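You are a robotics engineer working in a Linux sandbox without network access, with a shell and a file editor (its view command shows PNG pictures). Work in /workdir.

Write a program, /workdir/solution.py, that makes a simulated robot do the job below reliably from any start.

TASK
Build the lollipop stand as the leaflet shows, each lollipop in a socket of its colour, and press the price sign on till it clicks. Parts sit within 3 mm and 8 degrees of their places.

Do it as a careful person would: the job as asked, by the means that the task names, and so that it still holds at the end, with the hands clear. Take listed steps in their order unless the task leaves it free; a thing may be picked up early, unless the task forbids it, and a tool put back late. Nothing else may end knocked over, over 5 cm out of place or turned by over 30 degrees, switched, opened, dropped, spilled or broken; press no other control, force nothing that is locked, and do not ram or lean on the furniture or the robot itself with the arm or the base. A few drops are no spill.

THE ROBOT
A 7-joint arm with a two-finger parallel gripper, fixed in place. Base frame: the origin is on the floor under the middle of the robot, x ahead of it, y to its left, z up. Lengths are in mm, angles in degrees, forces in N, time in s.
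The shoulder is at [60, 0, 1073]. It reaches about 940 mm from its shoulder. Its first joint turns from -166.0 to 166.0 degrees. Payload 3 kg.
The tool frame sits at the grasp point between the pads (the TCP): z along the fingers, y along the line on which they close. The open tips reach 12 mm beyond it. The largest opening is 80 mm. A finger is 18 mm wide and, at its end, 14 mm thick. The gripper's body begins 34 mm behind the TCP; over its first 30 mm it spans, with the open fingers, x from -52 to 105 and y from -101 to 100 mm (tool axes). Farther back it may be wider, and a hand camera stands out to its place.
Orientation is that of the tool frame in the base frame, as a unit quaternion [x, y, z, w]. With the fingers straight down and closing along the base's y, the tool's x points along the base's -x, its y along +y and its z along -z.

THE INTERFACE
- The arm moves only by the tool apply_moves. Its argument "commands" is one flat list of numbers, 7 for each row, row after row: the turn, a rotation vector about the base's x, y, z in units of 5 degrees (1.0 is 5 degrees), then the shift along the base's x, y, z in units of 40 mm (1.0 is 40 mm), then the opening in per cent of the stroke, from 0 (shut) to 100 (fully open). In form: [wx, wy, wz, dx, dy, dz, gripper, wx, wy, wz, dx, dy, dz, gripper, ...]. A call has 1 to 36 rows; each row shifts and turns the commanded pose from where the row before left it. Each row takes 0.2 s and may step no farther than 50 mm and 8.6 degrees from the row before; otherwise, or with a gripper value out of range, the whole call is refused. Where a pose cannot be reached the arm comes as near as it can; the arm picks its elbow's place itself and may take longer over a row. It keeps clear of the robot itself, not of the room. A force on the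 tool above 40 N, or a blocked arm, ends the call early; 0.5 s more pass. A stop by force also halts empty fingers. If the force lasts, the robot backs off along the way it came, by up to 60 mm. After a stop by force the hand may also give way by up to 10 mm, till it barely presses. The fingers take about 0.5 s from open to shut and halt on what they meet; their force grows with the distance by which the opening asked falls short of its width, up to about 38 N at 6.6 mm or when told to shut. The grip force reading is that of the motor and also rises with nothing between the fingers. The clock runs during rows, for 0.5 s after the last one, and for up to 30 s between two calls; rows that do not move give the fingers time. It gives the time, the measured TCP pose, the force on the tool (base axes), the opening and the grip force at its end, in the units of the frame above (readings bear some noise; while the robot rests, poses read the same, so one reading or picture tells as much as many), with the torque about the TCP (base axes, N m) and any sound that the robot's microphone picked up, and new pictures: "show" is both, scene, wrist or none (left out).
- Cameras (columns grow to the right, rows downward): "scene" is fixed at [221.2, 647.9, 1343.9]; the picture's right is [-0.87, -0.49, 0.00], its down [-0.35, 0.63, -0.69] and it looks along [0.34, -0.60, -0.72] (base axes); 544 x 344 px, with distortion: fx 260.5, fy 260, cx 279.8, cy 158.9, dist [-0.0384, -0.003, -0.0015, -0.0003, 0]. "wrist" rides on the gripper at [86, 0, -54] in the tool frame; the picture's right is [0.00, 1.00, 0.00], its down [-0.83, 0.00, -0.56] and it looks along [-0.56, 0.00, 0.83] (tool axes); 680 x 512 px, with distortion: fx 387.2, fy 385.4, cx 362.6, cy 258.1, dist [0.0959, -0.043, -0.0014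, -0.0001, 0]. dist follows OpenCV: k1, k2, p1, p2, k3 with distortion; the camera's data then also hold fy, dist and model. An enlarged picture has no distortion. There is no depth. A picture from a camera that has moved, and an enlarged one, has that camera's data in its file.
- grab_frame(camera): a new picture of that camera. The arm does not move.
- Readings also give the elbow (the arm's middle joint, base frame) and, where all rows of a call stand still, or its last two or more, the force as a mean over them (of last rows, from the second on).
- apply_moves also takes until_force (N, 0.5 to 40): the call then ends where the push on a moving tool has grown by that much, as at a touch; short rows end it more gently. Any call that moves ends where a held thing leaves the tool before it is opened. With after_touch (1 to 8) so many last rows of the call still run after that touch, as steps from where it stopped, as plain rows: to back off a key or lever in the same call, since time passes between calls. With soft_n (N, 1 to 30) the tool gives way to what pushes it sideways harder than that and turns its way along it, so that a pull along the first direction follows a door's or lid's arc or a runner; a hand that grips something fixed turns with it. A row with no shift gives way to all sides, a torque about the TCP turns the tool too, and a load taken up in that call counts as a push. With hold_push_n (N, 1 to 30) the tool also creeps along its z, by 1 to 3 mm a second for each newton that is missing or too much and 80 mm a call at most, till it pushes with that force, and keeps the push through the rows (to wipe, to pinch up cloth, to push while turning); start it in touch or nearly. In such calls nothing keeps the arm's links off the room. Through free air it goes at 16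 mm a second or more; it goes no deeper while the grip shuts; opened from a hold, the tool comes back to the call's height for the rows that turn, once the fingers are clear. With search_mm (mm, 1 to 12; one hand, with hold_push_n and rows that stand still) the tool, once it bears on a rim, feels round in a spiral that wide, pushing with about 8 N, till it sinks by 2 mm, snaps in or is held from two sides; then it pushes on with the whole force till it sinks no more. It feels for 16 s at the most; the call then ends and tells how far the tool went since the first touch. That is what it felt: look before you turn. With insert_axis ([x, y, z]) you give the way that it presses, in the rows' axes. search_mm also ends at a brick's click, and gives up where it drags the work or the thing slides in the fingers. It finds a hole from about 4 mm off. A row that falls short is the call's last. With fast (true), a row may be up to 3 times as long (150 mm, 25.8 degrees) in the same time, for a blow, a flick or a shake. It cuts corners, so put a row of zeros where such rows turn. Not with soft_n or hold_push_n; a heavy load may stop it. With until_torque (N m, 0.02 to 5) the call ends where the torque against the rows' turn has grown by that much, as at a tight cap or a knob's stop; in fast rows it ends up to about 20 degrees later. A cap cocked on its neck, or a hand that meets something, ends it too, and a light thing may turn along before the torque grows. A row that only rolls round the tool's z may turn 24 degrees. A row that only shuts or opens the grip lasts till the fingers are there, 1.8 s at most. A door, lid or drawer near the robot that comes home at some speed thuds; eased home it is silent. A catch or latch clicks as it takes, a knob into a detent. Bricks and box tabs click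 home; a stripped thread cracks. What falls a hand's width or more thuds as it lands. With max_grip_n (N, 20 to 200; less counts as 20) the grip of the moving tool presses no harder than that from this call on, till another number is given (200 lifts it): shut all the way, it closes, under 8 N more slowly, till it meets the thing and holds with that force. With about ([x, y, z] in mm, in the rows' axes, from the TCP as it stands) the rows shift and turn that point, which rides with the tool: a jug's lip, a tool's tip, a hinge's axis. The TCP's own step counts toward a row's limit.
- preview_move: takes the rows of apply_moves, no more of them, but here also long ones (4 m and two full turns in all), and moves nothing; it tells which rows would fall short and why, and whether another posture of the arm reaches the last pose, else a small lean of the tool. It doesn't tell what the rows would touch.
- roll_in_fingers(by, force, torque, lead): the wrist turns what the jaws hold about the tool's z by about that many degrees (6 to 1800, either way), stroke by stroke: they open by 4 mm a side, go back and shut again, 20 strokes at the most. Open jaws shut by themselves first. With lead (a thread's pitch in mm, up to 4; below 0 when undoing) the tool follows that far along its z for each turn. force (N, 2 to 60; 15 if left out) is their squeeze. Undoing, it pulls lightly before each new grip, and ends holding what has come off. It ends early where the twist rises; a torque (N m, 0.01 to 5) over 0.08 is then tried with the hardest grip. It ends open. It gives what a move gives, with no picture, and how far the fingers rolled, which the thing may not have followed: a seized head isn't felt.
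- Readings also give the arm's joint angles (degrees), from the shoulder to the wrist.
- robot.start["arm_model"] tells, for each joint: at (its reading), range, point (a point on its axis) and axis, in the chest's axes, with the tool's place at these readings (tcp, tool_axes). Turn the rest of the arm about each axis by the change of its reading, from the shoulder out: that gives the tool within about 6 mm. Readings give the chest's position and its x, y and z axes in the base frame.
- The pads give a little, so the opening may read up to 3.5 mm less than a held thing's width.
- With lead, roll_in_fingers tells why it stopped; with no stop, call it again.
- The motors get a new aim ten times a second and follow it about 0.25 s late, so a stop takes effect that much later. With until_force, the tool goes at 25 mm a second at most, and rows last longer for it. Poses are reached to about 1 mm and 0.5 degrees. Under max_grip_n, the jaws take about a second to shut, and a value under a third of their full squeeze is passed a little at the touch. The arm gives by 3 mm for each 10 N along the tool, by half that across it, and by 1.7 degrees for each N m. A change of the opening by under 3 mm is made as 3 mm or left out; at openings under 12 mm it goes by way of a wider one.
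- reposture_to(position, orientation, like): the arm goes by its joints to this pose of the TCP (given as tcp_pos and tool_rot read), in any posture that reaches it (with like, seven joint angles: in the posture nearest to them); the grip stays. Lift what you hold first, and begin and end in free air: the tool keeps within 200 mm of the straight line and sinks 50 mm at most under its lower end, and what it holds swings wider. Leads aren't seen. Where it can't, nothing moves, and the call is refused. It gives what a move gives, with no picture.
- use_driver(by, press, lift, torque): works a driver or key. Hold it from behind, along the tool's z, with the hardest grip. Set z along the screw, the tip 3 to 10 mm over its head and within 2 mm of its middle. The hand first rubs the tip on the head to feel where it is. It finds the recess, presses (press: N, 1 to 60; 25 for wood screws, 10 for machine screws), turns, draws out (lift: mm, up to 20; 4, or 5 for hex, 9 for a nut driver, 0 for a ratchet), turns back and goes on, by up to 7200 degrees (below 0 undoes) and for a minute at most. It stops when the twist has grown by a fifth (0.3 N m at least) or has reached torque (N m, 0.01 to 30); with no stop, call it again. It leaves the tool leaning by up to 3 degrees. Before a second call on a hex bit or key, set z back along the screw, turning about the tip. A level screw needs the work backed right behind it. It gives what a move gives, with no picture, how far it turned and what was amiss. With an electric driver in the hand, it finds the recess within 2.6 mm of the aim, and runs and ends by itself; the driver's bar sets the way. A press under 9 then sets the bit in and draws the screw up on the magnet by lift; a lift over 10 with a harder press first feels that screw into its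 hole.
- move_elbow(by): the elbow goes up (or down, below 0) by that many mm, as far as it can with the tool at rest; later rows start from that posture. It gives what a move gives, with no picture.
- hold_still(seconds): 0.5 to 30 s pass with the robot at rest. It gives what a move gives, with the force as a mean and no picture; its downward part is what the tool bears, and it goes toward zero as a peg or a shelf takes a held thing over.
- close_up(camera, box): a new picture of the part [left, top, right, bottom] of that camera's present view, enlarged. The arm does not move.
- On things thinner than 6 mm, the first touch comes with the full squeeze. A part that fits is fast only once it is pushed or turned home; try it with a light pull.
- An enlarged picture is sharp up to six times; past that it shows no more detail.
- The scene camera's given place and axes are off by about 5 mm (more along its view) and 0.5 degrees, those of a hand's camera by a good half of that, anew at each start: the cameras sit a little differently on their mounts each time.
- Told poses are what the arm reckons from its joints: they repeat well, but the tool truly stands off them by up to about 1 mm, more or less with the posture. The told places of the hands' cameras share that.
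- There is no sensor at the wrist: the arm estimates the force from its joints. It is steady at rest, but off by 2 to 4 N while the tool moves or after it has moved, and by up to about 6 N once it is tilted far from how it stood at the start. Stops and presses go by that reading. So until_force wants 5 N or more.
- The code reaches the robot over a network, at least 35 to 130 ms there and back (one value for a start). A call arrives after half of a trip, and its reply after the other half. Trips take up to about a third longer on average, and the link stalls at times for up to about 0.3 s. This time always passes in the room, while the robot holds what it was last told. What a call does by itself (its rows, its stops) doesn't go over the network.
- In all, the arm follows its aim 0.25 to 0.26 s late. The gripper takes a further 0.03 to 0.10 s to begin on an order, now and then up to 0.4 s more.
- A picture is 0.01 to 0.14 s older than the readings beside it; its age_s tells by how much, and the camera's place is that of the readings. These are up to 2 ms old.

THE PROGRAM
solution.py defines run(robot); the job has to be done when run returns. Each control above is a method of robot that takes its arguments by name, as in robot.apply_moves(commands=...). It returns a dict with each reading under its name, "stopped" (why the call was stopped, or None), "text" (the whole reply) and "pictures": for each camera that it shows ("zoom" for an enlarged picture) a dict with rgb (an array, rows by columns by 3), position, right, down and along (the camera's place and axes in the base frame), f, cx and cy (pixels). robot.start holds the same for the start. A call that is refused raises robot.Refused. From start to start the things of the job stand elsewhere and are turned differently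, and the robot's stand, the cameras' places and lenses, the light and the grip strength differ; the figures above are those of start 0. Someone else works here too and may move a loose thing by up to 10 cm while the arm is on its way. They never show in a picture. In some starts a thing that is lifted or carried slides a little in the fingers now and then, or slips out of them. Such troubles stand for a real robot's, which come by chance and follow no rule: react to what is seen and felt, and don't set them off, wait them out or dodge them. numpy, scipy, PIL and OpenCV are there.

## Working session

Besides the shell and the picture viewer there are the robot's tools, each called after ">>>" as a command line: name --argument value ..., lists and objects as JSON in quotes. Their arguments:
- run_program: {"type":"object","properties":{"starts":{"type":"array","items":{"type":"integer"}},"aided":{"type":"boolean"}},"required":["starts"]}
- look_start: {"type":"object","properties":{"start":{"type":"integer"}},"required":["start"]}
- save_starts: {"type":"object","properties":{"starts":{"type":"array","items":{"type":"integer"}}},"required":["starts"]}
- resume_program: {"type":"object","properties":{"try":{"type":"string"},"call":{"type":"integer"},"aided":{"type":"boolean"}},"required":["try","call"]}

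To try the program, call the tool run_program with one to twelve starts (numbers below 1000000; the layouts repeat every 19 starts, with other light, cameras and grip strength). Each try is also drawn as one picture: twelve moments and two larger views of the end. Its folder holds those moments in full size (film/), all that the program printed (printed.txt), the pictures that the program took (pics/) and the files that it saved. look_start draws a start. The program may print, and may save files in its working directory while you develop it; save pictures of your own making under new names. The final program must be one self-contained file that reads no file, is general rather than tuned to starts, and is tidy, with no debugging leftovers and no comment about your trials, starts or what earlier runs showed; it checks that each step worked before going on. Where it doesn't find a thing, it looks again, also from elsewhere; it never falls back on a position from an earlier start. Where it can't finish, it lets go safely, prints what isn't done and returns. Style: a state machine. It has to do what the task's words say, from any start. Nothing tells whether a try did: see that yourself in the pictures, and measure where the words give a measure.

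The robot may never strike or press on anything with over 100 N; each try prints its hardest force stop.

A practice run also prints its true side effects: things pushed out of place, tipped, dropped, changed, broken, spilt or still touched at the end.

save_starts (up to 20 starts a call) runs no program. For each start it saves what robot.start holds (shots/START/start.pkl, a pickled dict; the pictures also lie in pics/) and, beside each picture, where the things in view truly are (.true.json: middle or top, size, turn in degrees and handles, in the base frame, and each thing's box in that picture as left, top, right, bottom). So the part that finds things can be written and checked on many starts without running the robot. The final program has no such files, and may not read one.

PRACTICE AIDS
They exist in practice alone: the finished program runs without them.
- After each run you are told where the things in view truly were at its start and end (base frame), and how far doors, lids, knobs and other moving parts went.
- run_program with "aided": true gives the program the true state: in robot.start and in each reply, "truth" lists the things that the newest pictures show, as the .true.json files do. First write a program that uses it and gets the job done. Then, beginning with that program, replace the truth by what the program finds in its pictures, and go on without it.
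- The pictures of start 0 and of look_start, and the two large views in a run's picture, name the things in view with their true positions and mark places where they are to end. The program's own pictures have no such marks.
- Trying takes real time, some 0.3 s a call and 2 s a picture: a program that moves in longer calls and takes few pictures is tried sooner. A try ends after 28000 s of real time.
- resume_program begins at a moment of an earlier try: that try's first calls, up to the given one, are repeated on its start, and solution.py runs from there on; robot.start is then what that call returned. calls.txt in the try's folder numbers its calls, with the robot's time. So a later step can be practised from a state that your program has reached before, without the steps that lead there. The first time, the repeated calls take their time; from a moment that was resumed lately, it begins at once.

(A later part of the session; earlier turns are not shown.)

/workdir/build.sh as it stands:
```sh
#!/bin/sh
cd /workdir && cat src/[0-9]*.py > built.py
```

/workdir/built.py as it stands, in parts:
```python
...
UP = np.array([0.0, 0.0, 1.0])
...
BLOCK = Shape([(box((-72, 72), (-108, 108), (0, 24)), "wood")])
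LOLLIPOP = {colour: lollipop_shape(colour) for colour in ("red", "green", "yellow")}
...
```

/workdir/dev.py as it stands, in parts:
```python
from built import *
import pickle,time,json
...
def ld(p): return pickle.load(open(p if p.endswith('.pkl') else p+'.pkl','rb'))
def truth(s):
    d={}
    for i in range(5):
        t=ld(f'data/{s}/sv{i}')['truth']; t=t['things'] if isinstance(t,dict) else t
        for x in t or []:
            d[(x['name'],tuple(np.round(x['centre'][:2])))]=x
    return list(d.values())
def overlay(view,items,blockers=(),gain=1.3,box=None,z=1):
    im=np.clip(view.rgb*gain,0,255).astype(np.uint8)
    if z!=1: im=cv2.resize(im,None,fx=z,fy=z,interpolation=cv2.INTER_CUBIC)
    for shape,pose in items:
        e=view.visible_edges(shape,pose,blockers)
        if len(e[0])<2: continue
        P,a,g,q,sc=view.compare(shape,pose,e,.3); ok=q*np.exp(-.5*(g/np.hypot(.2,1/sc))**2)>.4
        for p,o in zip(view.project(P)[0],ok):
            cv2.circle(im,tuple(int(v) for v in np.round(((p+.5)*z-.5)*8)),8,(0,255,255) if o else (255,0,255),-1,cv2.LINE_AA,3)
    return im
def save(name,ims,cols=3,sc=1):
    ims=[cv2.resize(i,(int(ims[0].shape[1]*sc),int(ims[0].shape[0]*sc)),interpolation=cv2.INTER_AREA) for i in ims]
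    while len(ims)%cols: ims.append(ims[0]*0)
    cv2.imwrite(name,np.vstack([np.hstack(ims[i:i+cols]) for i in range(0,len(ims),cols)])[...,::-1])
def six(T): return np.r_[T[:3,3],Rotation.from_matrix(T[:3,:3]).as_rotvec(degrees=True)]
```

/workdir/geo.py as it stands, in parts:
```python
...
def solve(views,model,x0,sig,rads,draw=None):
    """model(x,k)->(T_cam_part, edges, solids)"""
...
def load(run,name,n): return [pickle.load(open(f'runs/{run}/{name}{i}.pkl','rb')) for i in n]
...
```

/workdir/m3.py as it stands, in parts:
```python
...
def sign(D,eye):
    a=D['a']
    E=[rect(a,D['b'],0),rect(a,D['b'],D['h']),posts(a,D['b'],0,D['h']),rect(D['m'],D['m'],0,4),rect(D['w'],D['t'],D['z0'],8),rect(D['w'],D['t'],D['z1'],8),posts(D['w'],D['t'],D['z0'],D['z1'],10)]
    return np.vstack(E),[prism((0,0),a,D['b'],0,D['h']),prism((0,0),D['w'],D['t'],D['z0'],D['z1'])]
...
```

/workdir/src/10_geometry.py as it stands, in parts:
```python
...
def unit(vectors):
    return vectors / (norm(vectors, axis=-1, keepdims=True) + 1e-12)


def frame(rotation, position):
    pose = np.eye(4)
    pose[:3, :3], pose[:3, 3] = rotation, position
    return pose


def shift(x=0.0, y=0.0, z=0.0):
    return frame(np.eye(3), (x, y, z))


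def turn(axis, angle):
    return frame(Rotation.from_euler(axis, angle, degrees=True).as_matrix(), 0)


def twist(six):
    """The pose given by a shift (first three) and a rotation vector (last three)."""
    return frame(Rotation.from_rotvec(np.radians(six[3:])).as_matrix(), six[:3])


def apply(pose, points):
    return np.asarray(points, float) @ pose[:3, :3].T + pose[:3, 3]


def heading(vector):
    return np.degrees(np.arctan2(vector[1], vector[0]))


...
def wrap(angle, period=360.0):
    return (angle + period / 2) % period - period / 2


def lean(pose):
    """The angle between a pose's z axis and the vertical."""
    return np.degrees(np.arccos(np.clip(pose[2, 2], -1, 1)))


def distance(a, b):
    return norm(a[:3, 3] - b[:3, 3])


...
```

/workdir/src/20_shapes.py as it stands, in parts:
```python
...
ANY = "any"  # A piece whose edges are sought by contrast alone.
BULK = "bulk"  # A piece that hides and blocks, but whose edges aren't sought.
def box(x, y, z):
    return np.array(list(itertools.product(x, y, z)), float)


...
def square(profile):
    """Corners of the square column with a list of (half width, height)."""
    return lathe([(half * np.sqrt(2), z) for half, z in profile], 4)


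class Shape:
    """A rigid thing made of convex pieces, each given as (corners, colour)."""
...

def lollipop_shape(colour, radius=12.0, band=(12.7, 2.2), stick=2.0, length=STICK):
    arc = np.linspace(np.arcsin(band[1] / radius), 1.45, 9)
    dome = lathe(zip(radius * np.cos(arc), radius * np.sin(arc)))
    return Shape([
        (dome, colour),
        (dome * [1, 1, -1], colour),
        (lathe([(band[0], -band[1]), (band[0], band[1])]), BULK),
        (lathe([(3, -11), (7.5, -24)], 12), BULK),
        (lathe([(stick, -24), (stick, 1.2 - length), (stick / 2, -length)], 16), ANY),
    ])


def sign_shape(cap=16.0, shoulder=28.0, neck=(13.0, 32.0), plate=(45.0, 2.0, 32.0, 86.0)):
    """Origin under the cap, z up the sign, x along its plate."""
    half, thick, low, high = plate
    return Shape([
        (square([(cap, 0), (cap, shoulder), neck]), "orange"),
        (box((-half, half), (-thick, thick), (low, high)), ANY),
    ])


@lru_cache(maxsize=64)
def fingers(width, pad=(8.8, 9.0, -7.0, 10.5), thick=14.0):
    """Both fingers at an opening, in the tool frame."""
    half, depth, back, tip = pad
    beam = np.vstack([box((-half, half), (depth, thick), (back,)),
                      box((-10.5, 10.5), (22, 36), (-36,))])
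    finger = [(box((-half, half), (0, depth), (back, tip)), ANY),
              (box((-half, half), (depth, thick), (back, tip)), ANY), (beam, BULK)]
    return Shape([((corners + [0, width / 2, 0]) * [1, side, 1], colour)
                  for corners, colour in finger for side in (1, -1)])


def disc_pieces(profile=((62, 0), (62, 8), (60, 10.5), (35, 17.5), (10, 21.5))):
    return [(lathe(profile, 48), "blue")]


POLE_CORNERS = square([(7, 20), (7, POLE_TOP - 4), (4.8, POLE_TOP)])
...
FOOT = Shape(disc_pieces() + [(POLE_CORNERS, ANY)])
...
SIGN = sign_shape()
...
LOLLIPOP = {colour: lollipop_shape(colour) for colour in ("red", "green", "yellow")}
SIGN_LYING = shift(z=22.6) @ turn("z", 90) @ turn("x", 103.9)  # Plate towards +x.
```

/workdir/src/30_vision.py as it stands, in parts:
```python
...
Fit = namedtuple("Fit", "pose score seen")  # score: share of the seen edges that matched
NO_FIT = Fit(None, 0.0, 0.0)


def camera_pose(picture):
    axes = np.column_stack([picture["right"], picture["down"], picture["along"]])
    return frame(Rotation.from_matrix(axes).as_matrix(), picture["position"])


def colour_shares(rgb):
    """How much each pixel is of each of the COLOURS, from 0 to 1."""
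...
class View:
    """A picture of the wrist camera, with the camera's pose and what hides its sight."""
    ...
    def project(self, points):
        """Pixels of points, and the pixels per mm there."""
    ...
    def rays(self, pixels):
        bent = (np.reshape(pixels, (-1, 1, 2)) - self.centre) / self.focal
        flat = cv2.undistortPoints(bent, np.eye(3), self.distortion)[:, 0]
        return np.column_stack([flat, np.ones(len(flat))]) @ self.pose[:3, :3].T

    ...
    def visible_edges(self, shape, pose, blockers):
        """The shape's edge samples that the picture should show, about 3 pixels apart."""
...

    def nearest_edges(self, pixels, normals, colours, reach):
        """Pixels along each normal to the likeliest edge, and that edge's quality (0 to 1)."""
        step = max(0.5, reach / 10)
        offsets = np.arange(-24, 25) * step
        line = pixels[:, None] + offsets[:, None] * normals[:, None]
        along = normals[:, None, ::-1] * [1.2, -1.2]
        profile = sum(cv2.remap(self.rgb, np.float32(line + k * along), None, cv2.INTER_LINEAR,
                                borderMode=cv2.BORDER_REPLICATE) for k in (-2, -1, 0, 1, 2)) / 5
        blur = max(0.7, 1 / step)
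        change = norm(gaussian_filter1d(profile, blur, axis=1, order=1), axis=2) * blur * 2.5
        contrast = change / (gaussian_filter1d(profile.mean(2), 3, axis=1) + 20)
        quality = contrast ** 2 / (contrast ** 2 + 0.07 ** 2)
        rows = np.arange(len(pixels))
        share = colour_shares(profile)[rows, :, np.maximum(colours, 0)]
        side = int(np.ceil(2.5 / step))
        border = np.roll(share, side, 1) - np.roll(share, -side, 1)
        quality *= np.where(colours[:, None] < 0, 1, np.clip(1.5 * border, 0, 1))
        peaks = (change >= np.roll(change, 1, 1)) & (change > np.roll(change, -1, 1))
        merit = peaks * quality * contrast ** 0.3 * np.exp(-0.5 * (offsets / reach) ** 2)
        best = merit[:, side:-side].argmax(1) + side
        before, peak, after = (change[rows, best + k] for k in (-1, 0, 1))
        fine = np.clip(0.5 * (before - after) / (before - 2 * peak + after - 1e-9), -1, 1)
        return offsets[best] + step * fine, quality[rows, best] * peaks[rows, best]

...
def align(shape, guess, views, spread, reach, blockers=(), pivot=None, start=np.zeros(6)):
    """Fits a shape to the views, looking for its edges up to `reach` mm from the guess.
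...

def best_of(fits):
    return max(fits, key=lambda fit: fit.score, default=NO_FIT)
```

View /workdir/tmp/a.png

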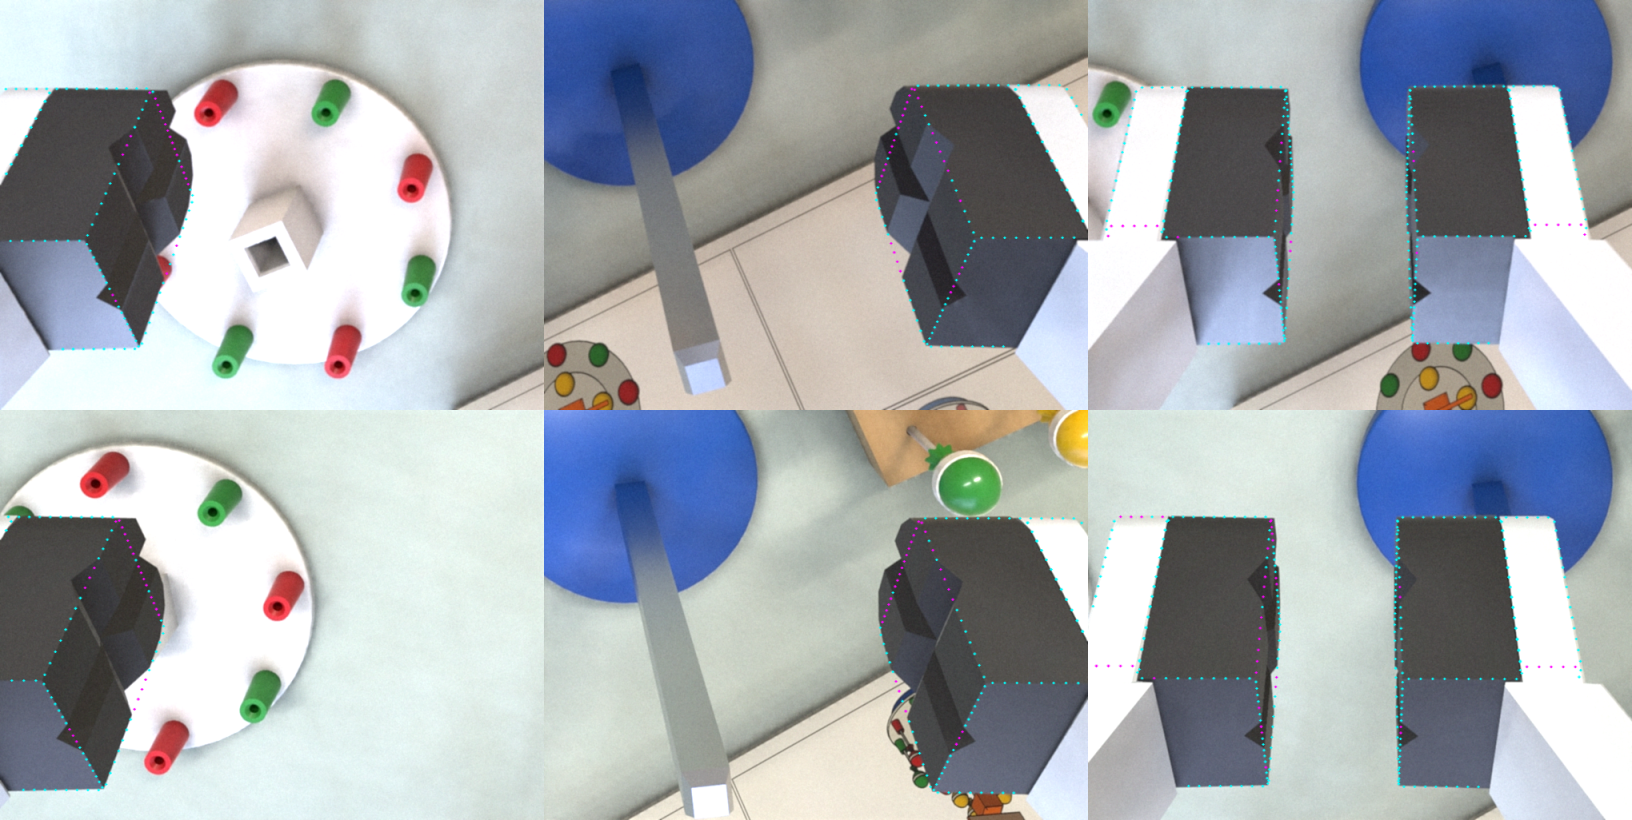

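```bash
cd /workdir && python - <<'E'
s=open('src/20_shapes.py').read()
a=s.index('@lru_cache'); b=s.index('def disc_pieces')
s=s[:a]+'''@lru_cache(maxsize=64)
def fingers(width):
    """Both fingers at an opening, in the tool frame."""
    across, along = (-8.8, 8.8), (-5.73, 9.39)
    beam = np.vstack([box(across, (7.8, 14.25), along[:1]), box((-10.5, 10.5), (22, 36), (-36,))])
    finger = [(box(across, (0, 9.43), along), ANY), (box(across, (9.43, 14.25), along), ANY),
              (beam, BULK)]
    return Shape([((corners + [0, width / 2, 0]) * [1, side, 1], colour)
                  for corners, colour in finger for side in (1, -1)])


'''+s[b:]
open('src/20_shapes.py','w').write(s)
E
./build.sh; cat > t3.py <<'E'
from dev import *
he=pickle.load(open('tmp/he.pkl','rb'))
MOUNT=twist(np.array([86.55,.37,-54.5,-26.78,-26.78,87.09])); out={}; A=[]
for s in range(19):
    P=[ld(f'data/{s}/{n}') for n in('f80a','f80b')]; V=[View(p,MOUNT) for p in P]; t=time.time()
    fits=[align(fingers(P[0]['width']),np.eye(4),V,[3,3,5,.25,.25,.25],3,pivot=MOUNT,start=[x,y,z,0,0,0]) for x,y,z in itertools.product((-3,0,3),(-4,0,4),(-4,4))]
    f=best_of(fits); M=inv(f.pose)@MOUNT; out[s]=M; A.append(six(inv(MOUNT)@M)-he[s])
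    print(s,A[-1],round(f.score,2),sum(x.score>f.score-.03 for x in fits),round(max([x.score for x in fits if distance(x.pose,f.pose)>1]+[0]),2),round(time.time()-t,1))
print(np.mean(A,0),np.std(A,0)); pickle.dump(out,open('tmp/mount.pkl','wb'))
E
OMP_NUM_THREADS=1 python t3.py
```

```text
0 [-1.01  0.19  0.07  0.04  0.15 -0.02] 0.72 2 0.49 1.6
1 [-0.2  -0.89  0.03 -0.04 -0.03 -0.1 ] 0.71 1 0.49 1.2
2 [-0.62 -1.16 -0.95 -0.11  0.01 -0.03] 0.75 2 0.57 1.0
3 [-0.02 -0.07 -0.63  0.17 -0.19  0.14] 0.74 3 0.44 1.0
4 [-0.13  0.15 -0.01  0.06 -0.01 -0.01] 0.75 3 0.46 1.0
5 [-1.2  -1.79 -2.05 -0.2   0.21 -0.13] 0.71 2 0.49 1.0
6 [-0.17  0.43 -0.07  0.09  0.01  0.  ] 0.74 2 0.45 1.0
7 [-0.3  -0.06 -0.66  0.16 -0.04  0.05] 0.75 3 0.41 1.0
8 [-0.13 -1.42 -0.48 -0.18 -0.09 -0.01] 0.75 4 0.49 1.0
9 [ 1.25 -0.13  0.66  0.06 -0.41  0.24] 0.71 3 0.38 1.0
10 [-0.13 -0.72 -0.77  0.15 -0.1   0.03] 0.74 1 0.54 1.0
11 [-0.2  -1.01 -0.69 -0.16 -0.04 -0.07] 0.75 2 0.45 1.0
12 [-0.21 -0.08 -0.29  0.   -0.06  0.04] 0.75 4 0.43 1.0
13 [ 0.27 -0.14  0.31  0.03 -0.08  0.02] 0.73 4 0.45 1.0
14 [-0.3   0.4   0.36  0.13 -0.01 -0.03] 0.69 3 0.52 1.0
15 [-0.61 -0.31 -0.14 -0.05  0.01  0.06] 0.73 2 0.52 1.1
16 [-0.33  1.   -0.2   0.16 -0.2   0.15] 0.7 4 0.39 1.1
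17 [-0.4   0.31  0.04  0.26 -0.1   0.05] 0.78 4 0.51 1.2
18 [-0.23 -0.57  0.34  0.   -0.04  0.01] 0.75 3 0.49 1.1
[-0.25 -0.31 -0.27  0.03 -0.05  0.02] [0.48 0.69 0.6  0.13 0.13 0.09]
```

```bash
cd /workdir && python - <<'E'
s=open('src/30_vision.py').read()
a=s.index('    def nearest_edges'); b=s.index('def best_of')
s=s[:a]+'''    def edges_along(self, pixels, normals, colours, step):
        """For each step along each normal: the exact place of an edge there, in steps,
        and its quality from 0 (no edge, or not of that colour) to 1."""
        line = pixels[:, None] + step * STEPS[:, None] * normals[:, None]
        aside = normals[:, None, ::-1] * [1.2, -1.2]
        profile = sum(cv2.remap(self.rgb, np.float32(line + k * aside), None, cv2.INTER_LINEAR,
                                borderMode=cv2.BORDER_REPLICATE) for k in (-2, -1, 0, 1, 2)) / 5
        blur = max(0.7, 1 / step)
        change = norm(gaussian_filter1d(profile, blur, axis=1, order=1), axis=2) * blur * 2.5
        contrast = change / (gaussian_filter1d(profile.mean(2), 3, axis=1) + 20)
        before, after = np.roll(change, 1, 1), np.roll(change, -1, 1)
        side = int(np.ceil(2.5 / step))
        peak = (change >= before) & (change > after) & (np.abs(STEPS) <= STEPS[-1] - side)
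        quality = peak * contrast ** 2 / (contrast ** 2 + 0.07 ** 2)
        tinted = np.flatnonzero(colours >= 0)
        if len(tinted):
            share = colour_shares(profile[tinted])[np.arange(len(tinted)), :, colours[tinted]]
            border = np.roll(share, side, 1) - np.roll(share, -side, 1)
            quality[tinted] *= np.clip(1.5 * border, 0, 1)
        return STEPS + peak * (before - after) / (2 * (before - 2 * change + after) - 1e-9), quality

    def compare(self, shape, pose, edges, reach):
        """The picture's edges up to about twice `reach` mm to either side of the shape's."""
        chosen, colours = edges
        points = apply(pose, shape.points[chosen])
        tangents = shape.tangents[chosen] @ pose[:3, :3].T
        outward = (shape.face_a[chosen] + shape.face_b[chosen]) @ pose[:3, :3].T
        across = unit(np.cross(points - self.pose[:3, 3], tangents))
        across *= np.where((across * outward).sum(1) < 0, -1, 1)[:, None]
        pixels = self.project(points)[0]
        normals = unit(self.project(points + 0.1 * tangents)[0] - pixels)[:, ::-1] * [1, -1]
        scale = ((self.project(points + 0.1 * across)[0] - pixels) * normals).sum(1) * 10
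        normals, scale = normals * np.sign(scale)[:, None], np.abs(scale) + 1e-6
        step = max(0.5, reach * scale.mean() / 10)
        places, quality = self.edges_along(pixels, normals, colours, step)
        return Evidence(points, across, np.hypot(0.2, 1 / scale), step / scale, places, quality)


def vote(evidence, slopes, trials):
    """The trial offset that lays the most edge samples on edges of the picture."""
    smeared = np.max([np.roll(evidence.quality, k, 1) * (1 - 0.05 * k * k) for k in range(-3, 4)], 0)
    columns = np.clip(np.rint(trials @ (slopes.T / evidence.step)), STEPS[0], STEPS[-1]) - STEPS[0]
    support = smeared[np.arange(len(slopes)), columns.astype(int)].mean(1)
    return trials[np.argmax(support - 0.002 * np.square(TRIALS).sum(1))]


def nearest_edges(evidence, reach):
    """Each sample's gap in mm to its likeliest edge, and that edge's quality."""
    gaps = evidence.places * evidence.step[:, None]
    width = np.maximum(reach, 1.5 * evidence.noise)[:, None]
    best = np.argmax(evidence.quality * np.exp(-0.5 * (gaps / width) ** 2), 1)
    rows = np.arange(len(best))
    return gaps[rows, best], evidence.quality[rows, best]


def align(shape, guess, views, spread, blockers=(), pivot=None):
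    """Fits a shape to the views: coarsely by votes, then finely by least squares.

    `spread` is how far the guess may be off along and about the axes of the pivot, which
    by default are the base's axes at the shape's origin.
    """
    pivot = shift(*guess[:3, 3]) if pivot is None else pivot
    spread = np.array(spread, float)
    lever = shape.radius + norm(apply(guess, shape.middle) - pivot[:3, 3])
    widest = np.hypot(spread[:3].max(), 0.7 * lever * np.radians(spread[3:].max()))
    pose, offset = guess, np.zeros(6)
    for stage, share in enumerate((1, 0.45, 0.25, 0.15, 0.1, 0.05, 0, 0)):
        reach = max(share * widest, 0.3)
        if stage in (0, 1, 2, 5):
            seen = [(view, view.visible_edges(shape, pose, blockers)) for view in views]
            seen = [(view, edges) for view, edges in seen if len(edges[0]) > 5]
        if not seen:
            return NO_FIT
        found = zip(*(view.compare(shape, pose, edges, reach) for view, edges in seen))
        evidence = Evidence(*map(np.concatenate, found))
        arms = np.cross(evidence.points - apply(pivot, offset[:3]), evidence.across)
        slopes = np.hstack([evidence.across @ pivot[:3, :3], np.radians(arms @ pivot[:3, :3])])
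        if stage < 2:
            offset += vote(evidence, slopes, TRIALS * spread * share)
        else:
            gaps, quality = nearest_edges(evidence, reach)
            noise = evidence.noise
            weights = quality / noise ** 2 / (1 + (gaps / np.maximum(reach, noise)) ** 2) ** 2
            offset += np.linalg.solve(np.diag(spread ** -2) + slopes.T * weights @ slopes,
                                      slopes.T @ (weights * gaps) - offset / spread ** 2)
        pose = pivot @ twist(offset) @ inv(pivot) @ guess
    return Fit(pose, np.mean(quality * np.exp(-0.5 * (gaps / noise) ** 2)), len(gaps))


'''+s[b:]
s=s.replace('''NO_FIT = Fit(None, 0.0, 0.0)
''','''NO_FIT = Fit(None, 0.0, 0)
# One row per edge sample: where it is, the direction in which the picture measures it, the
# noise of that, the length of a step along it, and the result of View.edges_along.
Evidence = namedtuple("Evidence", "points across noise step places quality")
STEPS = np.arange(-24, 25)
TRIALS = np.vstack([np.zeros(6), np.random.default_rng(0).normal(size=(2000, 6))])
''')
open('src/30_vision.py','w').write(s)
s=open('dev.py').read()
s=s.replace("P,a,g,q,sc=view.compare(shape,pose,e,.3); ok=q*np.exp(-.5*(g/np.hypot(.2,1/sc))**2)>.4","ev=view.compare(shape,pose,e,.3); P=ev.points; g,q=nearest_edges(ev,.3); ok=q*np.exp(-.5*(g/ev.noise)**2)>.4")
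s=s.replace("from built import *","import os\nos.environ['OMP_NUM_THREADS']=os.environ['OPENBLAS_NUM_THREADS']='1'\nfrom built import *")
s+="MOUNT=twist(np.array([86.55,.37,-54.5,-26.78,-26.78,87.09]))\n"
open('dev.py','w').write(s)
E
./build.sh; cat > t3.py <<'E'
from dev import *
he=pickle.load(open('tmp/he.pkl','rb')); out={}; A=[]
for s in range(19):
    P=[ld(f'data/{s}/{n}') for n in('f80a','f80b')]; V=[View(p,MOUNT) for p in P]; t=time.time()
    fits=[align(fingers(P[0]['width']),MOUNT@shift(x,y,z)@inv(MOUNT),V,[2.5,2.5,4,.25,.25,.25],pivot=MOUNT) for x,y,z in [(0,0,0)]+list(itertools.product((-2,2),(-3,3),(-4,4)))]
    f=best_of(fits); M=inv(f.pose)@MOUNT; out[s]=M; A.append(six(inv(MOUNT)@M)-he[s])
    print(s,A[-1],round(f.score,2),round(fits[0].score,2),sum(x.score>f.score-.03 for x in fits),round(max([x.score for x in fits if distance(x.pose,f.pose)>1]+[0]),2),round(time.time()-t,1))
print(np.mean(A,0),np.std(A,0)); pickle.dump(out,open('tmp/mount.pkl','wb'))
E
python t3.py
```

```text
0 [-0.96  0.15  0.09  0.02  0.12 -0.01] 0.73 0.73 9 0 0.6
1 [-0.19 -0.83  0.01  0.   -0.03 -0.09] 0.71 0.71 7 0.42 0.6
2 [-0.66 -1.11 -0.96 -0.08  0.03 -0.04] 0.75 0.75 8 0.4 0.6
3 [-0.09 -0.11 -0.62  0.14 -0.16  0.13] 0.75 0.75 9 0 0.6
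4 [-0.13  0.15 -0.01  0.06 -0.01 -0.01] 0.75 0.75 9 0 0.6
5 [-1.17 -1.78 -2.04 -0.2   0.2  -0.12] 0.71 0.71 7 0.41 0.6
6 [-0.1   0.48 -0.09  0.12 -0.02  0.01] 0.74 0.74 7 0.37 0.6
7 [-0.35 -0.04 -0.67  0.17 -0.02  0.04] 0.75 0.75 5 0.41 0.6
8 [-0.16 -1.41 -0.47 -0.17 -0.08 -0.02] 0.76 0.76 9 0 0.5
9 [ 1.19 -0.16  0.67  0.04 -0.39  0.23] 0.72 0.72 9 0 0.5
10 [-0.1  -0.7  -0.77  0.16 -0.11  0.03] 0.75 0.75 6 0.47 0.4
11 [-0.17 -0.93 -0.72 -0.12 -0.05 -0.06] 0.75 0.75 9 0 0.4
12 [-0.19 -0.1  -0.27 -0.01 -0.07  0.04] 0.76 0.76 9 0 0.4
13 [ 0.31 -0.14  0.31  0.03 -0.1   0.03] 0.73 0.73 9 0 0.4
14 [-0.23  0.34  0.39  0.1  -0.04 -0.01] 0.7 0.7 8 0.43 0.4
15 [-0.54 -0.26 -0.16 -0.02 -0.02  0.07] 0.74 0.73 8 0.43 0.4
16 [-0.4   0.98 -0.19  0.15 -0.17  0.13] 0.71 0.71 6 0.38 0.4
17 [-0.46  0.29  0.04  0.24 -0.07  0.04] 0.78 0.78 9 0 0.4
18 [-0.25 -0.52  0.32  0.03 -0.02  0.01] 0.75 0.75 9 0 0.4
[-0.24 -0.3  -0.27  0.04 -0.05  0.02] [0.47 0.67 0.6  0.12 0.11 0.08]
```

```bash
cd /workdir && cat >> dev.py <<'E'
try: MOUNTS=pickle.load(open('tmp/mount.pkl','rb'))
except Exception: pass
def mkview(p,s,width=None):
    if isinstance(p,str): p=ld(p)
    tool=camera_pose(p)@inv(MOUNT); v=View(p,tool@MOUNTS[s],[(fingers(width or p.get('width',80)),tool)]); v.tool=tool; return v
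COL={'strawberry lollipop':'red','apple lollipop':'green','mango lollipop':'yellow'}
E
cat > t4.py <<'E'
from dev import *
from scipy.optimize import minimize
r='runs/006_start2/'
V=[mkview(r+f'ball{i}',2) for i in range(4)]
L=[(COL[t['name']],shift(t['centre'][0],t['centre'][1],821.5)) for t in truth(2) if t['name'] in COL]
J=[]
for v in V:
    for i,(c,P) in enumerate(L):
        bl=[(LOLLIPOP[k],Q) for j,(k,Q) in enumerate(L) if j!=i]+[(BLOCK,shift(502,492,740)@turn('z',-41))]
        f=align(LOLLIPOP[c],P,[v],[2,2,1,2,2,.1],bl)
        if f.seen>70 and f.score>.4: J.append([v,c,f.pose,bl]); 
print(len(J))
def cost(D,show=0):
    sh={c:lollipop_shape(c,D[0],(D[1],D[2]),D[3]) for c in('red','green','yellow')}; sc=[]
    for j in J:
        f=align(sh[j[1]],j[2],[j[0]],[.3,.3,.3,.5,.5,.1],j[3]); sc.append(f.score)
        if show: j[2]=f.pose; print(six(f.pose),round(f.score,2))
    if show: save('tmp/a.png',[overlay(v,[(sh[j[1]],j[2]) for j in J if j[0] is v]) for v in V],2,1)
    return -np.mean(sc)
D=np.array([12,12.7,2.2,2.])
for k,vals in((0,(11.6,11.8,12,12.2,12.4,12.6)),(2,(1.4,1.7,2,2.3,2.6)),(3,(1.7,1.8,1.9,2,2.1)),(0,(11.8,12,12.2,12.4))):
    c=[cost(np.where(np.arange(4)==k,x,D)) for x in vals]; print(k,np.round(c,3)*1000); D[k]=vals[np.argmin(c)]
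print(D); cost(D,1)
E
time python t4.py
```

```text
19
0 [-612. -676. -755. -768. -696. -599.]
2 [-634. -695. -742. -772. -773.]
3 [-730. -743. -763. -773. -766.]
0 [-649. -736. -773. -733.]
[12.2 12.7  2.6  2. ]
[483.96 468.92 821.47   1.94   0.86   0.  ] 0.66
[406.02 458.58 823.55   2.56   0.07  -0.  ] 0.79
[441.37 425.58 824.01   2.48  -4.62  -0.  ] 0.78
[444.97 503.25 821.74   0.55   2.19   0.  ] 0.73
[481.79 392.45 821.32   1.44  -1.18   0.01] 0.74
[484.06 469.47 821.01   1.82   2.32   0.02] 0.8
[404.73 460.06 821.83   1.77   2.42   0.01] 0.72
[522.16 439.21 821.37  -0.93   2.81  -0.  ] 0.84
[483.17 551.11 821.38  -1.68   2.5    0.  ] 0.68
[440.78 426.93 821.53   1.4    0.09   0.01] 0.73
[560.08 557.04 821.51   1.76   0.94   0.  ] 0.69
[442.81 503.89 821.86   1.08   2.85   0.01] 0.74
[484.27 466.59 821.87   1.69   0.93   0.  ] 0.76
[407.66 456.45 822.1    1.41   0.89   0.  ] 0.76
[484.04 547.36 821.94  -1.75   1.8    0.01] 0.8
[442.53 420.14 823.6    1.45  -1.84  -0.01] 0.76
[445.56 499.73 822.51   2.21   1.     0.  ] 0.78
[406.95 459.38 826.36   3.24  -2.83  -0.  ] 0.97
[442.2  426.58 825.84   0.06  -5.81  -0.  ] 0.95
real	0m21.786s
user	0m21.082s
sys	0m0.656s
```

View /workdir/tmp/a.png

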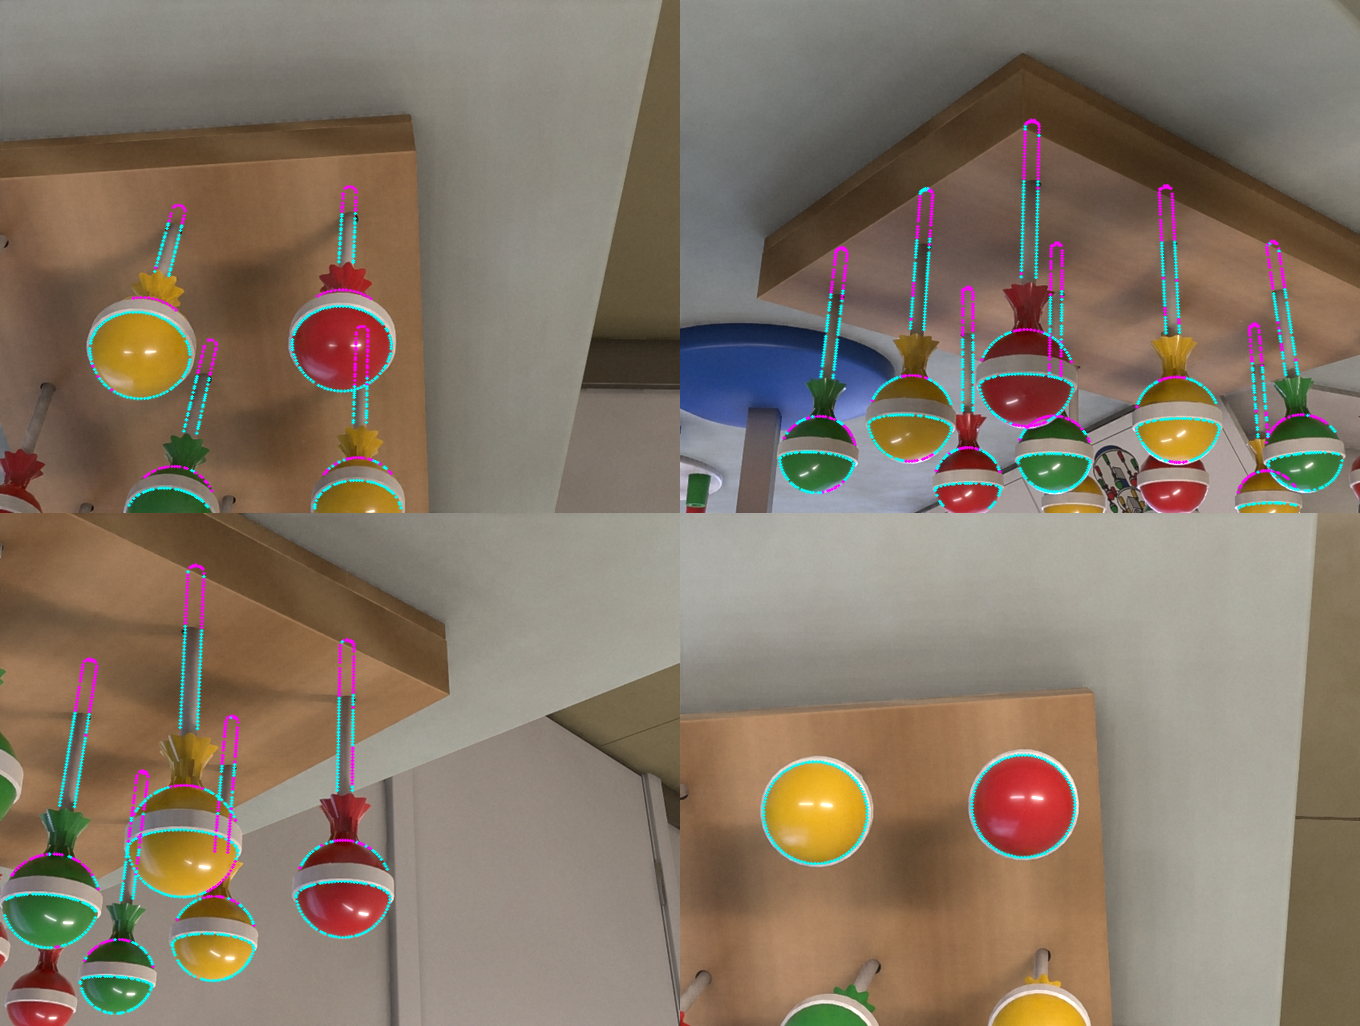

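```bash
cd /workdir && sed -i 's/radius=12.0, band=(12.7, 2.2)/radius=12.5, band=(13.0, 2.5)/' src/20_shapes.py && ./build.sh && sed -i 's/^D=np.array.*/D=np.array([12.5,13,2.5,2.])/; s/^for k,vals in.*/for k,vals in((2,(2,2.25,2.5,2.75,3)),(0,(12.3,12.4,12.5,12.6,12.7))):/' t4.py && python t4.py; cat > t5.py <<'E'
from dev import *
r='runs/008_start2/'; ims=[]
for n in('lol_a','lol_b'):
    v=mkview(r+n,2,24.6); v.pose=MOUNTS[2]; v.blockers=[(fingers(24.6),np.eye(4))]
    for L in (75,75.5,76):
        sh=lollipop_shape('red',length=L)
        f=align(sh,turn('x',180),[v],[2,.5,2,3,3,.1]); print(n,L,six(f.pose@turn('x',180)),apply(f.pose,[0,0,-L]),f.score)
    ims.append(overlay(v,[(sh,f.pose)]))
# sign
V=[mkview(f'runs/006_start2/sign{i}',2) for i in range(6)]
u=np.array([-0.970,0.033,-0.24]); w=np.array([-.035,-.999,0]); n=np.cross(u,w); P=frame(Rotation.from_matrix(np.column_stack([w,n,u])).as_matrix(),[411.7,306.6,762.5])
Ps=[align(SIGN,P,[v],[3,3,1,.5,.5,3]).pose for v in V]
def cost(D):
    sh=sign_shape(D[0],D[1],(D[2],D[3]),(D[4],D[5],D[6],D[7])); F=[align(sh,p,[v],[.5,.5,.3,.3,.3,.5]) for p,v in zip(Ps,V)]
    return np.mean([f.score for f in F]),sh,F
D=np.array([16,28,13,32,45,2,32,86.])
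for it in range(2):
  for k in range(8):
    vals=D[k]+np.array([-3,-2,-1,-.5,0,.5,1,2,3])*(1 if it==0 else .3)*(1 if k in(1,2,3) else .4)
    c=[cost(np.where(np.arange(8)==k,x,D))[0] for x in vals]; D[k]=vals[np.argmax(c)]
  sc,sh,F=cost(D); Ps=[f.pose for f in F]; print(D,sc)
for p in Ps: print(p[:3,3],lean(p),heading(p[:3,2]),p[2,0])
ims+=[overlay(v,[(sh,p)]) for p,v in zip(Ps,V)][:4]
save('tmp/a.png',ims,3,.8)
E
python t5.py
```

```text
19
2 [-728. -755. -775. -776. -764.]
0 [-741. -771. -776. -761. -727.]
[12.5  13.    2.75  2.  ]
[484.42 469.25 821.39   2.52  -0.27   0.  ] 0.66
[407.05 459.66 821.26   0.79   1.96   0.01] 0.82
[442.81 426.31 821.72   1.28  -2.27  -0.  ] 0.76
[445.53 503.85 821.56   1.83   0.82   0.01] 0.79
[484.47 391.94 820.55   1.38  -1.1    0.  ] 0.75
[485.26 469.42 820.32   1.96   3.92   0.  ] 0.79
[408.84 460.09 820.63   1.74   0.78   0.  ] 0.73
[525.06 439.12 820.97  -1.15   0.74   0.  ] 0.82
[485.1  551.58 820.62  -1.84   3.53  -0.  ] 0.66
[444.92 426.45 820.54   1.18  -1.77   0.01] 0.77
[560.13 557.03 821.56   1.95   0.24   0.  ] 0.68
[448.71 504.84 820.18   1.26   1.98   0.  ] 0.76
[485.38 470.12 820.52   1.05   1.15   0.01] 0.73
[407.68 460.77 820.51   1.19   0.9    0.  ] 0.75
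[485.28 552.48 820.55  -1.94   1.87   0.  ] 0.78
[443.54 425.82 821.36   2.11  -1.91  -0.01] 0.77
[446.23 504.45 821.05   1.99   1.07   0.01] 0.77
[407.44 459.94 821.93   1.07   0.22   0.  ] 0.98
[443.08 426.59 822.22   0.43  -1.33  -0.  ] 0.97
lol_a 75 [-2.72 -0.07  2.16 -1.78  0.94 -0.  ] [-1.49  2.25 77.12] 0.655196705049077
lol_a 75.5 [-2.55 -0.07  2.1  -1.8   1.26 -0.  ] [-0.89  2.3  77.55] 0.6511481810686064
lol_a 76 [-2.36 -0.07  2.08 -1.79  1.84 -0.  ] [ 0.09  2.3  78.  ] 0.63642449598784
lol_b 75 [ 0.96 -0.08 -0.87 -1.82 -0.97 -0.  ] [-0.3   2.3  74.08] 0.8284673117590586
lol_b 75.5 [ 1.28 -0.09 -1.16 -1.82 -1.31 -0.  ] [-0.44  2.31 74.29] 0.8338330837755196
lol_b 76 [ 1.47 -0.09 -1.35 -1.81 -1.6  -0.  ] [-0.65  2.31 74.59] 0.835069400595665
[16.  28.5 12.5 31.5 44.8  2.4 31.6 86.2] 0.8457612500190296
[16.12 28.2  12.2  31.35 44.86  2.46 31.66 86.2 ] 0.8794957585816915
[413.83 307.75 761.09] 103.37271192643485 178.53796231814673 -0.004457244879723438
[414.08 306.59 761.08] 103.12607008411406 178.451311339994 -0.001205221882148304
[412.6  307.51 761.67] 103.32844694064084 178.46361205680822 -0.00063951082492359
[412.78 306.99 761.44] 103.77113865812446 178.5040838459998 -0.0011180523097382698
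[413.95 307.33 760.86] 103.05694082145773 178.46842979249215 -0.0007789415561932571
[412.36 307.23 761.55] 103.19286267522365 178.4166419654746 -0.0014435102433271656
```

View /workdir/tmp/a.png

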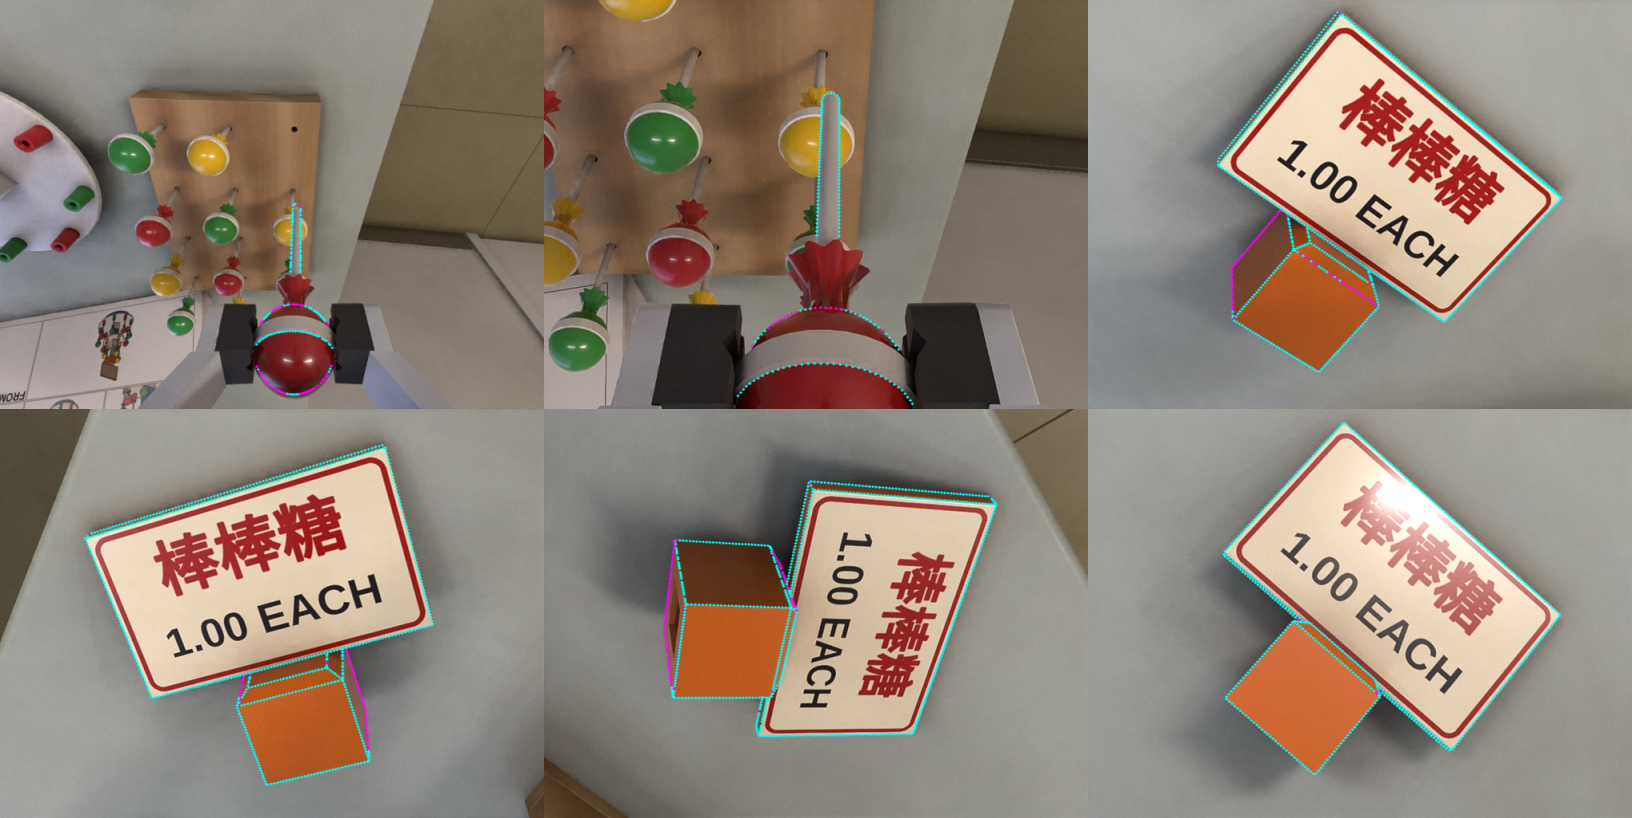

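```bash
cd /workdir && python - <<'E'
s=open('src/30_vision.py').read()
s=s.replace("quality[tinted] *= np.clip(1.5 * border, 0, 1)","quality[tinted] *= np.clip(1.5 * border, 0.25, 1)")
open('src/30_vision.py','w').write(s)
s=open('src/20_shapes.py').read()
s=s.replace("band=(13.0, 2.5)","band=(13.0, 2.6)").replace("cap=16.0, shoulder=28.0, neck=(13.0, 32.0), plate=(45.0, 2.0, 32.0, 86.0)","cap=16.0, shoulder=28.0, neck=(12.0, 31.7), plate=(44.9, 2.4, 31.7, 86.2)").replace('shift(z=22.6) @ turn("z", 90) @ turn("x", 103.9)','shift(z=21.9) @ turn("z", 90) @ turn("x", 103.2)')
open('src/20_shapes.py','w').write(s)
E
./build.sh; cat > t6.py <<'E'
from dev import *
V=[mkview(f'runs/006_start2/base{i}',2) for i in range(3)]+[mkview('runs/008_start2/L_h',2),mkview('runs/009_start2/foot_l',2)][:1]
P=shift(630,333,740)@turn('z',-5)
def cost(D):
    sh=Shape(disc_pieces(((D[0],0),(D[0],D[1]),(D[2],D[3]),(D[4],D[5]),(10,21.5)))+[(POLE_CORNERS,ANY)]); F=[align(sh,P,[v],[1.5,1.5,.2,.05,.05,1]) for v in V]
    return np.mean([f.score for f in F]),sh,F
D=np.array([62,8,60,10.5,35,17.5])
for it in range(2):
  for k in (0,1,3,5):
    vals=D[k]+np.array([-3,-2,-1,-.5,0,.5,1,2,3])*(1 if it==0 else .3)*(.3 if k==0 else 1)
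    c=[cost(np.where(np.arange(6)==k,x,D))[0] for x in vals]; D[k]=vals[np.argmax(c)]
  sc,sh,F=cost(D); print(D,sc,[six(f.pose) for f in F])
ims=[overlay(v,[(sh,f.pose)]) for f,v in zip(F,V)]
for i in range(5):
    v=mkview(f'runs/006_start2/top{i}',2); fs=[align(FOOT,P@turn('z',a),[v],[1.5,1.5,.5,.05,.05,8]) for a in range(0,90,15)]; f=best_of(fs); print(six(f.pose),[(round(wrap(heading(x.pose[:,0]),90),1),round(x.score,2)) for x in fs]); ims.append(overlay(v,[(FOOT,f.pose)]))
save('tmp/a.png',ims,3,.7)
sift=cv2.SIFT_create(3000,contrastThreshold=.012)
for s in range(19):
    a,b=[mkview(f'data/{s}/lf{i}',s) for i in(0,1)]
    (ka,da),(kb,db)=[sift.detectAndCompute(np.uint8(v.rgb.mean(2)),None) for v in(a,b)]
    m=[x for x,y in cv2.BFMatcher().knnMatch(da,db,2) if x.distance<.85*y.distance]
    ra=unit(a.rays(np.array([ka[x.queryIdx].pt for x in m]))); rb=unit(b.rays(np.array([kb[x.trainIdx].pt for x in m])))
    base=b.pose[:3,3]-a.pose[:3,3]; n=np.cross(ra,rb); t=(np.cross(base,rb)*n).sum(1)/(n*n).sum(1); miss=abs(unit(n)@base); X=a.pose[:3,3]+t[:,None]*ra
    F0=[t for t in truth(s) if 'foot' in t['name']][0]['centre']
    X=X[(miss<3)&(X[:,2]>755)&(X[:,2]<1150)&(norm(X[:,:2]-F0[:2],axis=1)<600)]
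    rng=np.random.default_rng(0); T=X[rng.integers(len(X),size=(500,3))]; N=unit(np.cross(T[:,1]-T[:,0],T[:,2]-T[:,0]))
    I=(abs((X[None]-T[:,:1])@N[...,None])[...,0]<4)&(abs(N[:,2:])<.7)&(norm(N,axis=1)[:,None]>.5); Y=X[I[I.sum(1).argmax()]]
    n=np.linalg.svd(Y-Y.mean(0))[2][2]; n*=np.sign(n[2]); h=unit(np.cross(UP,n)); u=np.sort(Y@h); d=(n@Y.mean(0)-n[2]*740-n[:2]@F0[:2])/norm(n[:2])
    print(s,len(m),len(X),len(Y),'lean %.1f head %.0f span %.0f %.0f z %.0f %.0f foot-to-edge %.0f'%(np.degrees(np.arcsin(n[2])),heading(n),u[-1]-u[0],u[-3]-u[2],Y[:,2].min(),Y[:,2].max(),d))
E
python t6.py
```

```text
[62.9  8.  60.  10.5 35.  20.5] 0.6692963987073183 [array([631.27, 333.77, 739.04,  -0.04,   0.06,  -5.  ]), array([631.12, 332.85, 739.29,   0.05,   0.04,  -4.56]), array([631.31, 334.31, 739.95,   0.05,  -0.  ,  -5.03]), array([631.44, 333.82, 740.14,  -0.04,   0.04,  -5.07])]
[62.63  8.   60.   10.5  35.   20.2 ] 0.7124916657604159 [array([630.98, 333.64, 739.36,   0.01,   0.01,  -4.92]), array([630.82, 333.04, 739.52,   0.04,  -0.02,  -4.62]), array([631.04, 334.15, 739.99,   0.06,  -0.01,  -5.01]), array([631.31, 333.66, 740.19,  -0.05,   0.03,  -5.11])]
[630.1  333.22 740.85   0.04  -0.04  -4.94] [(np.float64(-5.0), np.float64(0.88)), (np.float64(-4.9), np.float64(0.89)), (np.float64(18.4), np.float64(0.32)), (np.float64(19.2), np.float64(0.29)), (np.float64(44.2), np.float64(0.29)), (np.float64(-5.0), np.float64(0.88))]
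[630.72 334.26 740.16   0.02  -0.02 -16.44] [(np.float64(-16.4), np.float64(0.29)), (np.float64(-16.5), np.float64(0.2)), (np.float64(-41.0), np.float64(0.2)), (np.float64(-41.4), np.float64(0.24)), (np.float64(-28.7), np.float64(0.13)), (np.float64(-28.8), np.float64(0.12))]
[630.32 333.29 740.83   0.07  -0.04  -5.04] [(np.float64(-3.4), np.float64(0.78)), (np.float64(-5.0), np.float64(0.84)), (np.float64(-4.8), np.float64(0.76)), (np.float64(-4.7), np.float64(0.76)), (np.float64(-3.5), np.float64(0.78)), (np.float64(-3.4), np.float64(0.79))]
[630.4  333.1  741.17   0.02  -0.03  -4.81] [(np.float64(-4.9), np.float64(0.54)), (np.float64(-4.8), np.float64(0.55)), (np.float64(-4.8), np.float64(0.54)), (np.float64(-21.7), np.float64(0.24)), (np.float64(-8.9), np.float64(0.29)), (np.float64(-5.2), np.float64(0.5))]
[629.36 333.12 740.32   0.03  -0.01  85.06] [(np.float64(-4.9), np.float64(0.94)), (np.float64(-4.9), np.float64(0.94)), (np.float64(-4.9), np.float64(0.94)), (np.float64(40.9), np.float64(0.3)), (np.float64(-5.0), np.float64(0.94)), (np.float64(-4.9), np.float64(0.94))]
0 655 388 308 lean 30.0 head -120 span 752 391 z 757 1003 foot-to-edge -95
1 583 301 277 lean 30.1 head -119 span 408 387 z 758 1001 foot-to-edge -148
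2 569 261 237 lean 30.0 head -117 span 432 396 z 761 1008 foot-to-edge -187
3 705 397 364 lean 30.2 head -133 span 405 379 z 756 1001 foot-to-edge -139
4 558 259 212 lean 30.2 head -134 span 413 387 z 755 997 foot-to-edge -358
5 640 309 277 lean 29.6 head -122 span 406 387 z 757 1000 foot-to-edge -158
6 592 281 243 lean 30.5 head -92 span 407 398 z 758 997 foot-to-edge -209
7 390 179 158 lean 30.1 head -89 span 808 378 z 758 1002 foot-to-edge -146
8 608 314 281 lean 30.0 head -106 span 408 400 z 757 998 foot-to-edge -147
9 473 234 218 lean 30.2 head -128 span 310 295 z 757 985 foot-to-edge -219
10 610 245 210 lean 30.2 head -90 span 400 394 z 757 996 foot-to-edge -202
11 434 217 190 lean 29.9 head -103 span 408 397 z 761 1000 foot-to-edge -237
12 582 302 287 lean 30.0 head -85 span 387 373 z 758 1003 foot-to-edge -117
13 642 289 264 lean 30.2 head -86 span 405 386 z 758 999 foot-to-edge -132
14 667 447 421 lean 30.3 head -125 span 414 398 z 755 999 foot-to-edge -194
15 617 300 249 lean 29.8 head -127 span 422 388 z 757 1003 foot-to-edge -168
16 566 279 253 lean 30.2 head -93 span 405 399 z 757 997 foot-to-edge -259
17 607 238 206 lean 30.6 head -148 span 380 377 z 757 996 foot-to-edge -250
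18 581 247 217 lean 30.4 head -96 span 381 358 z 759 1006 foot-to-edge -228
```

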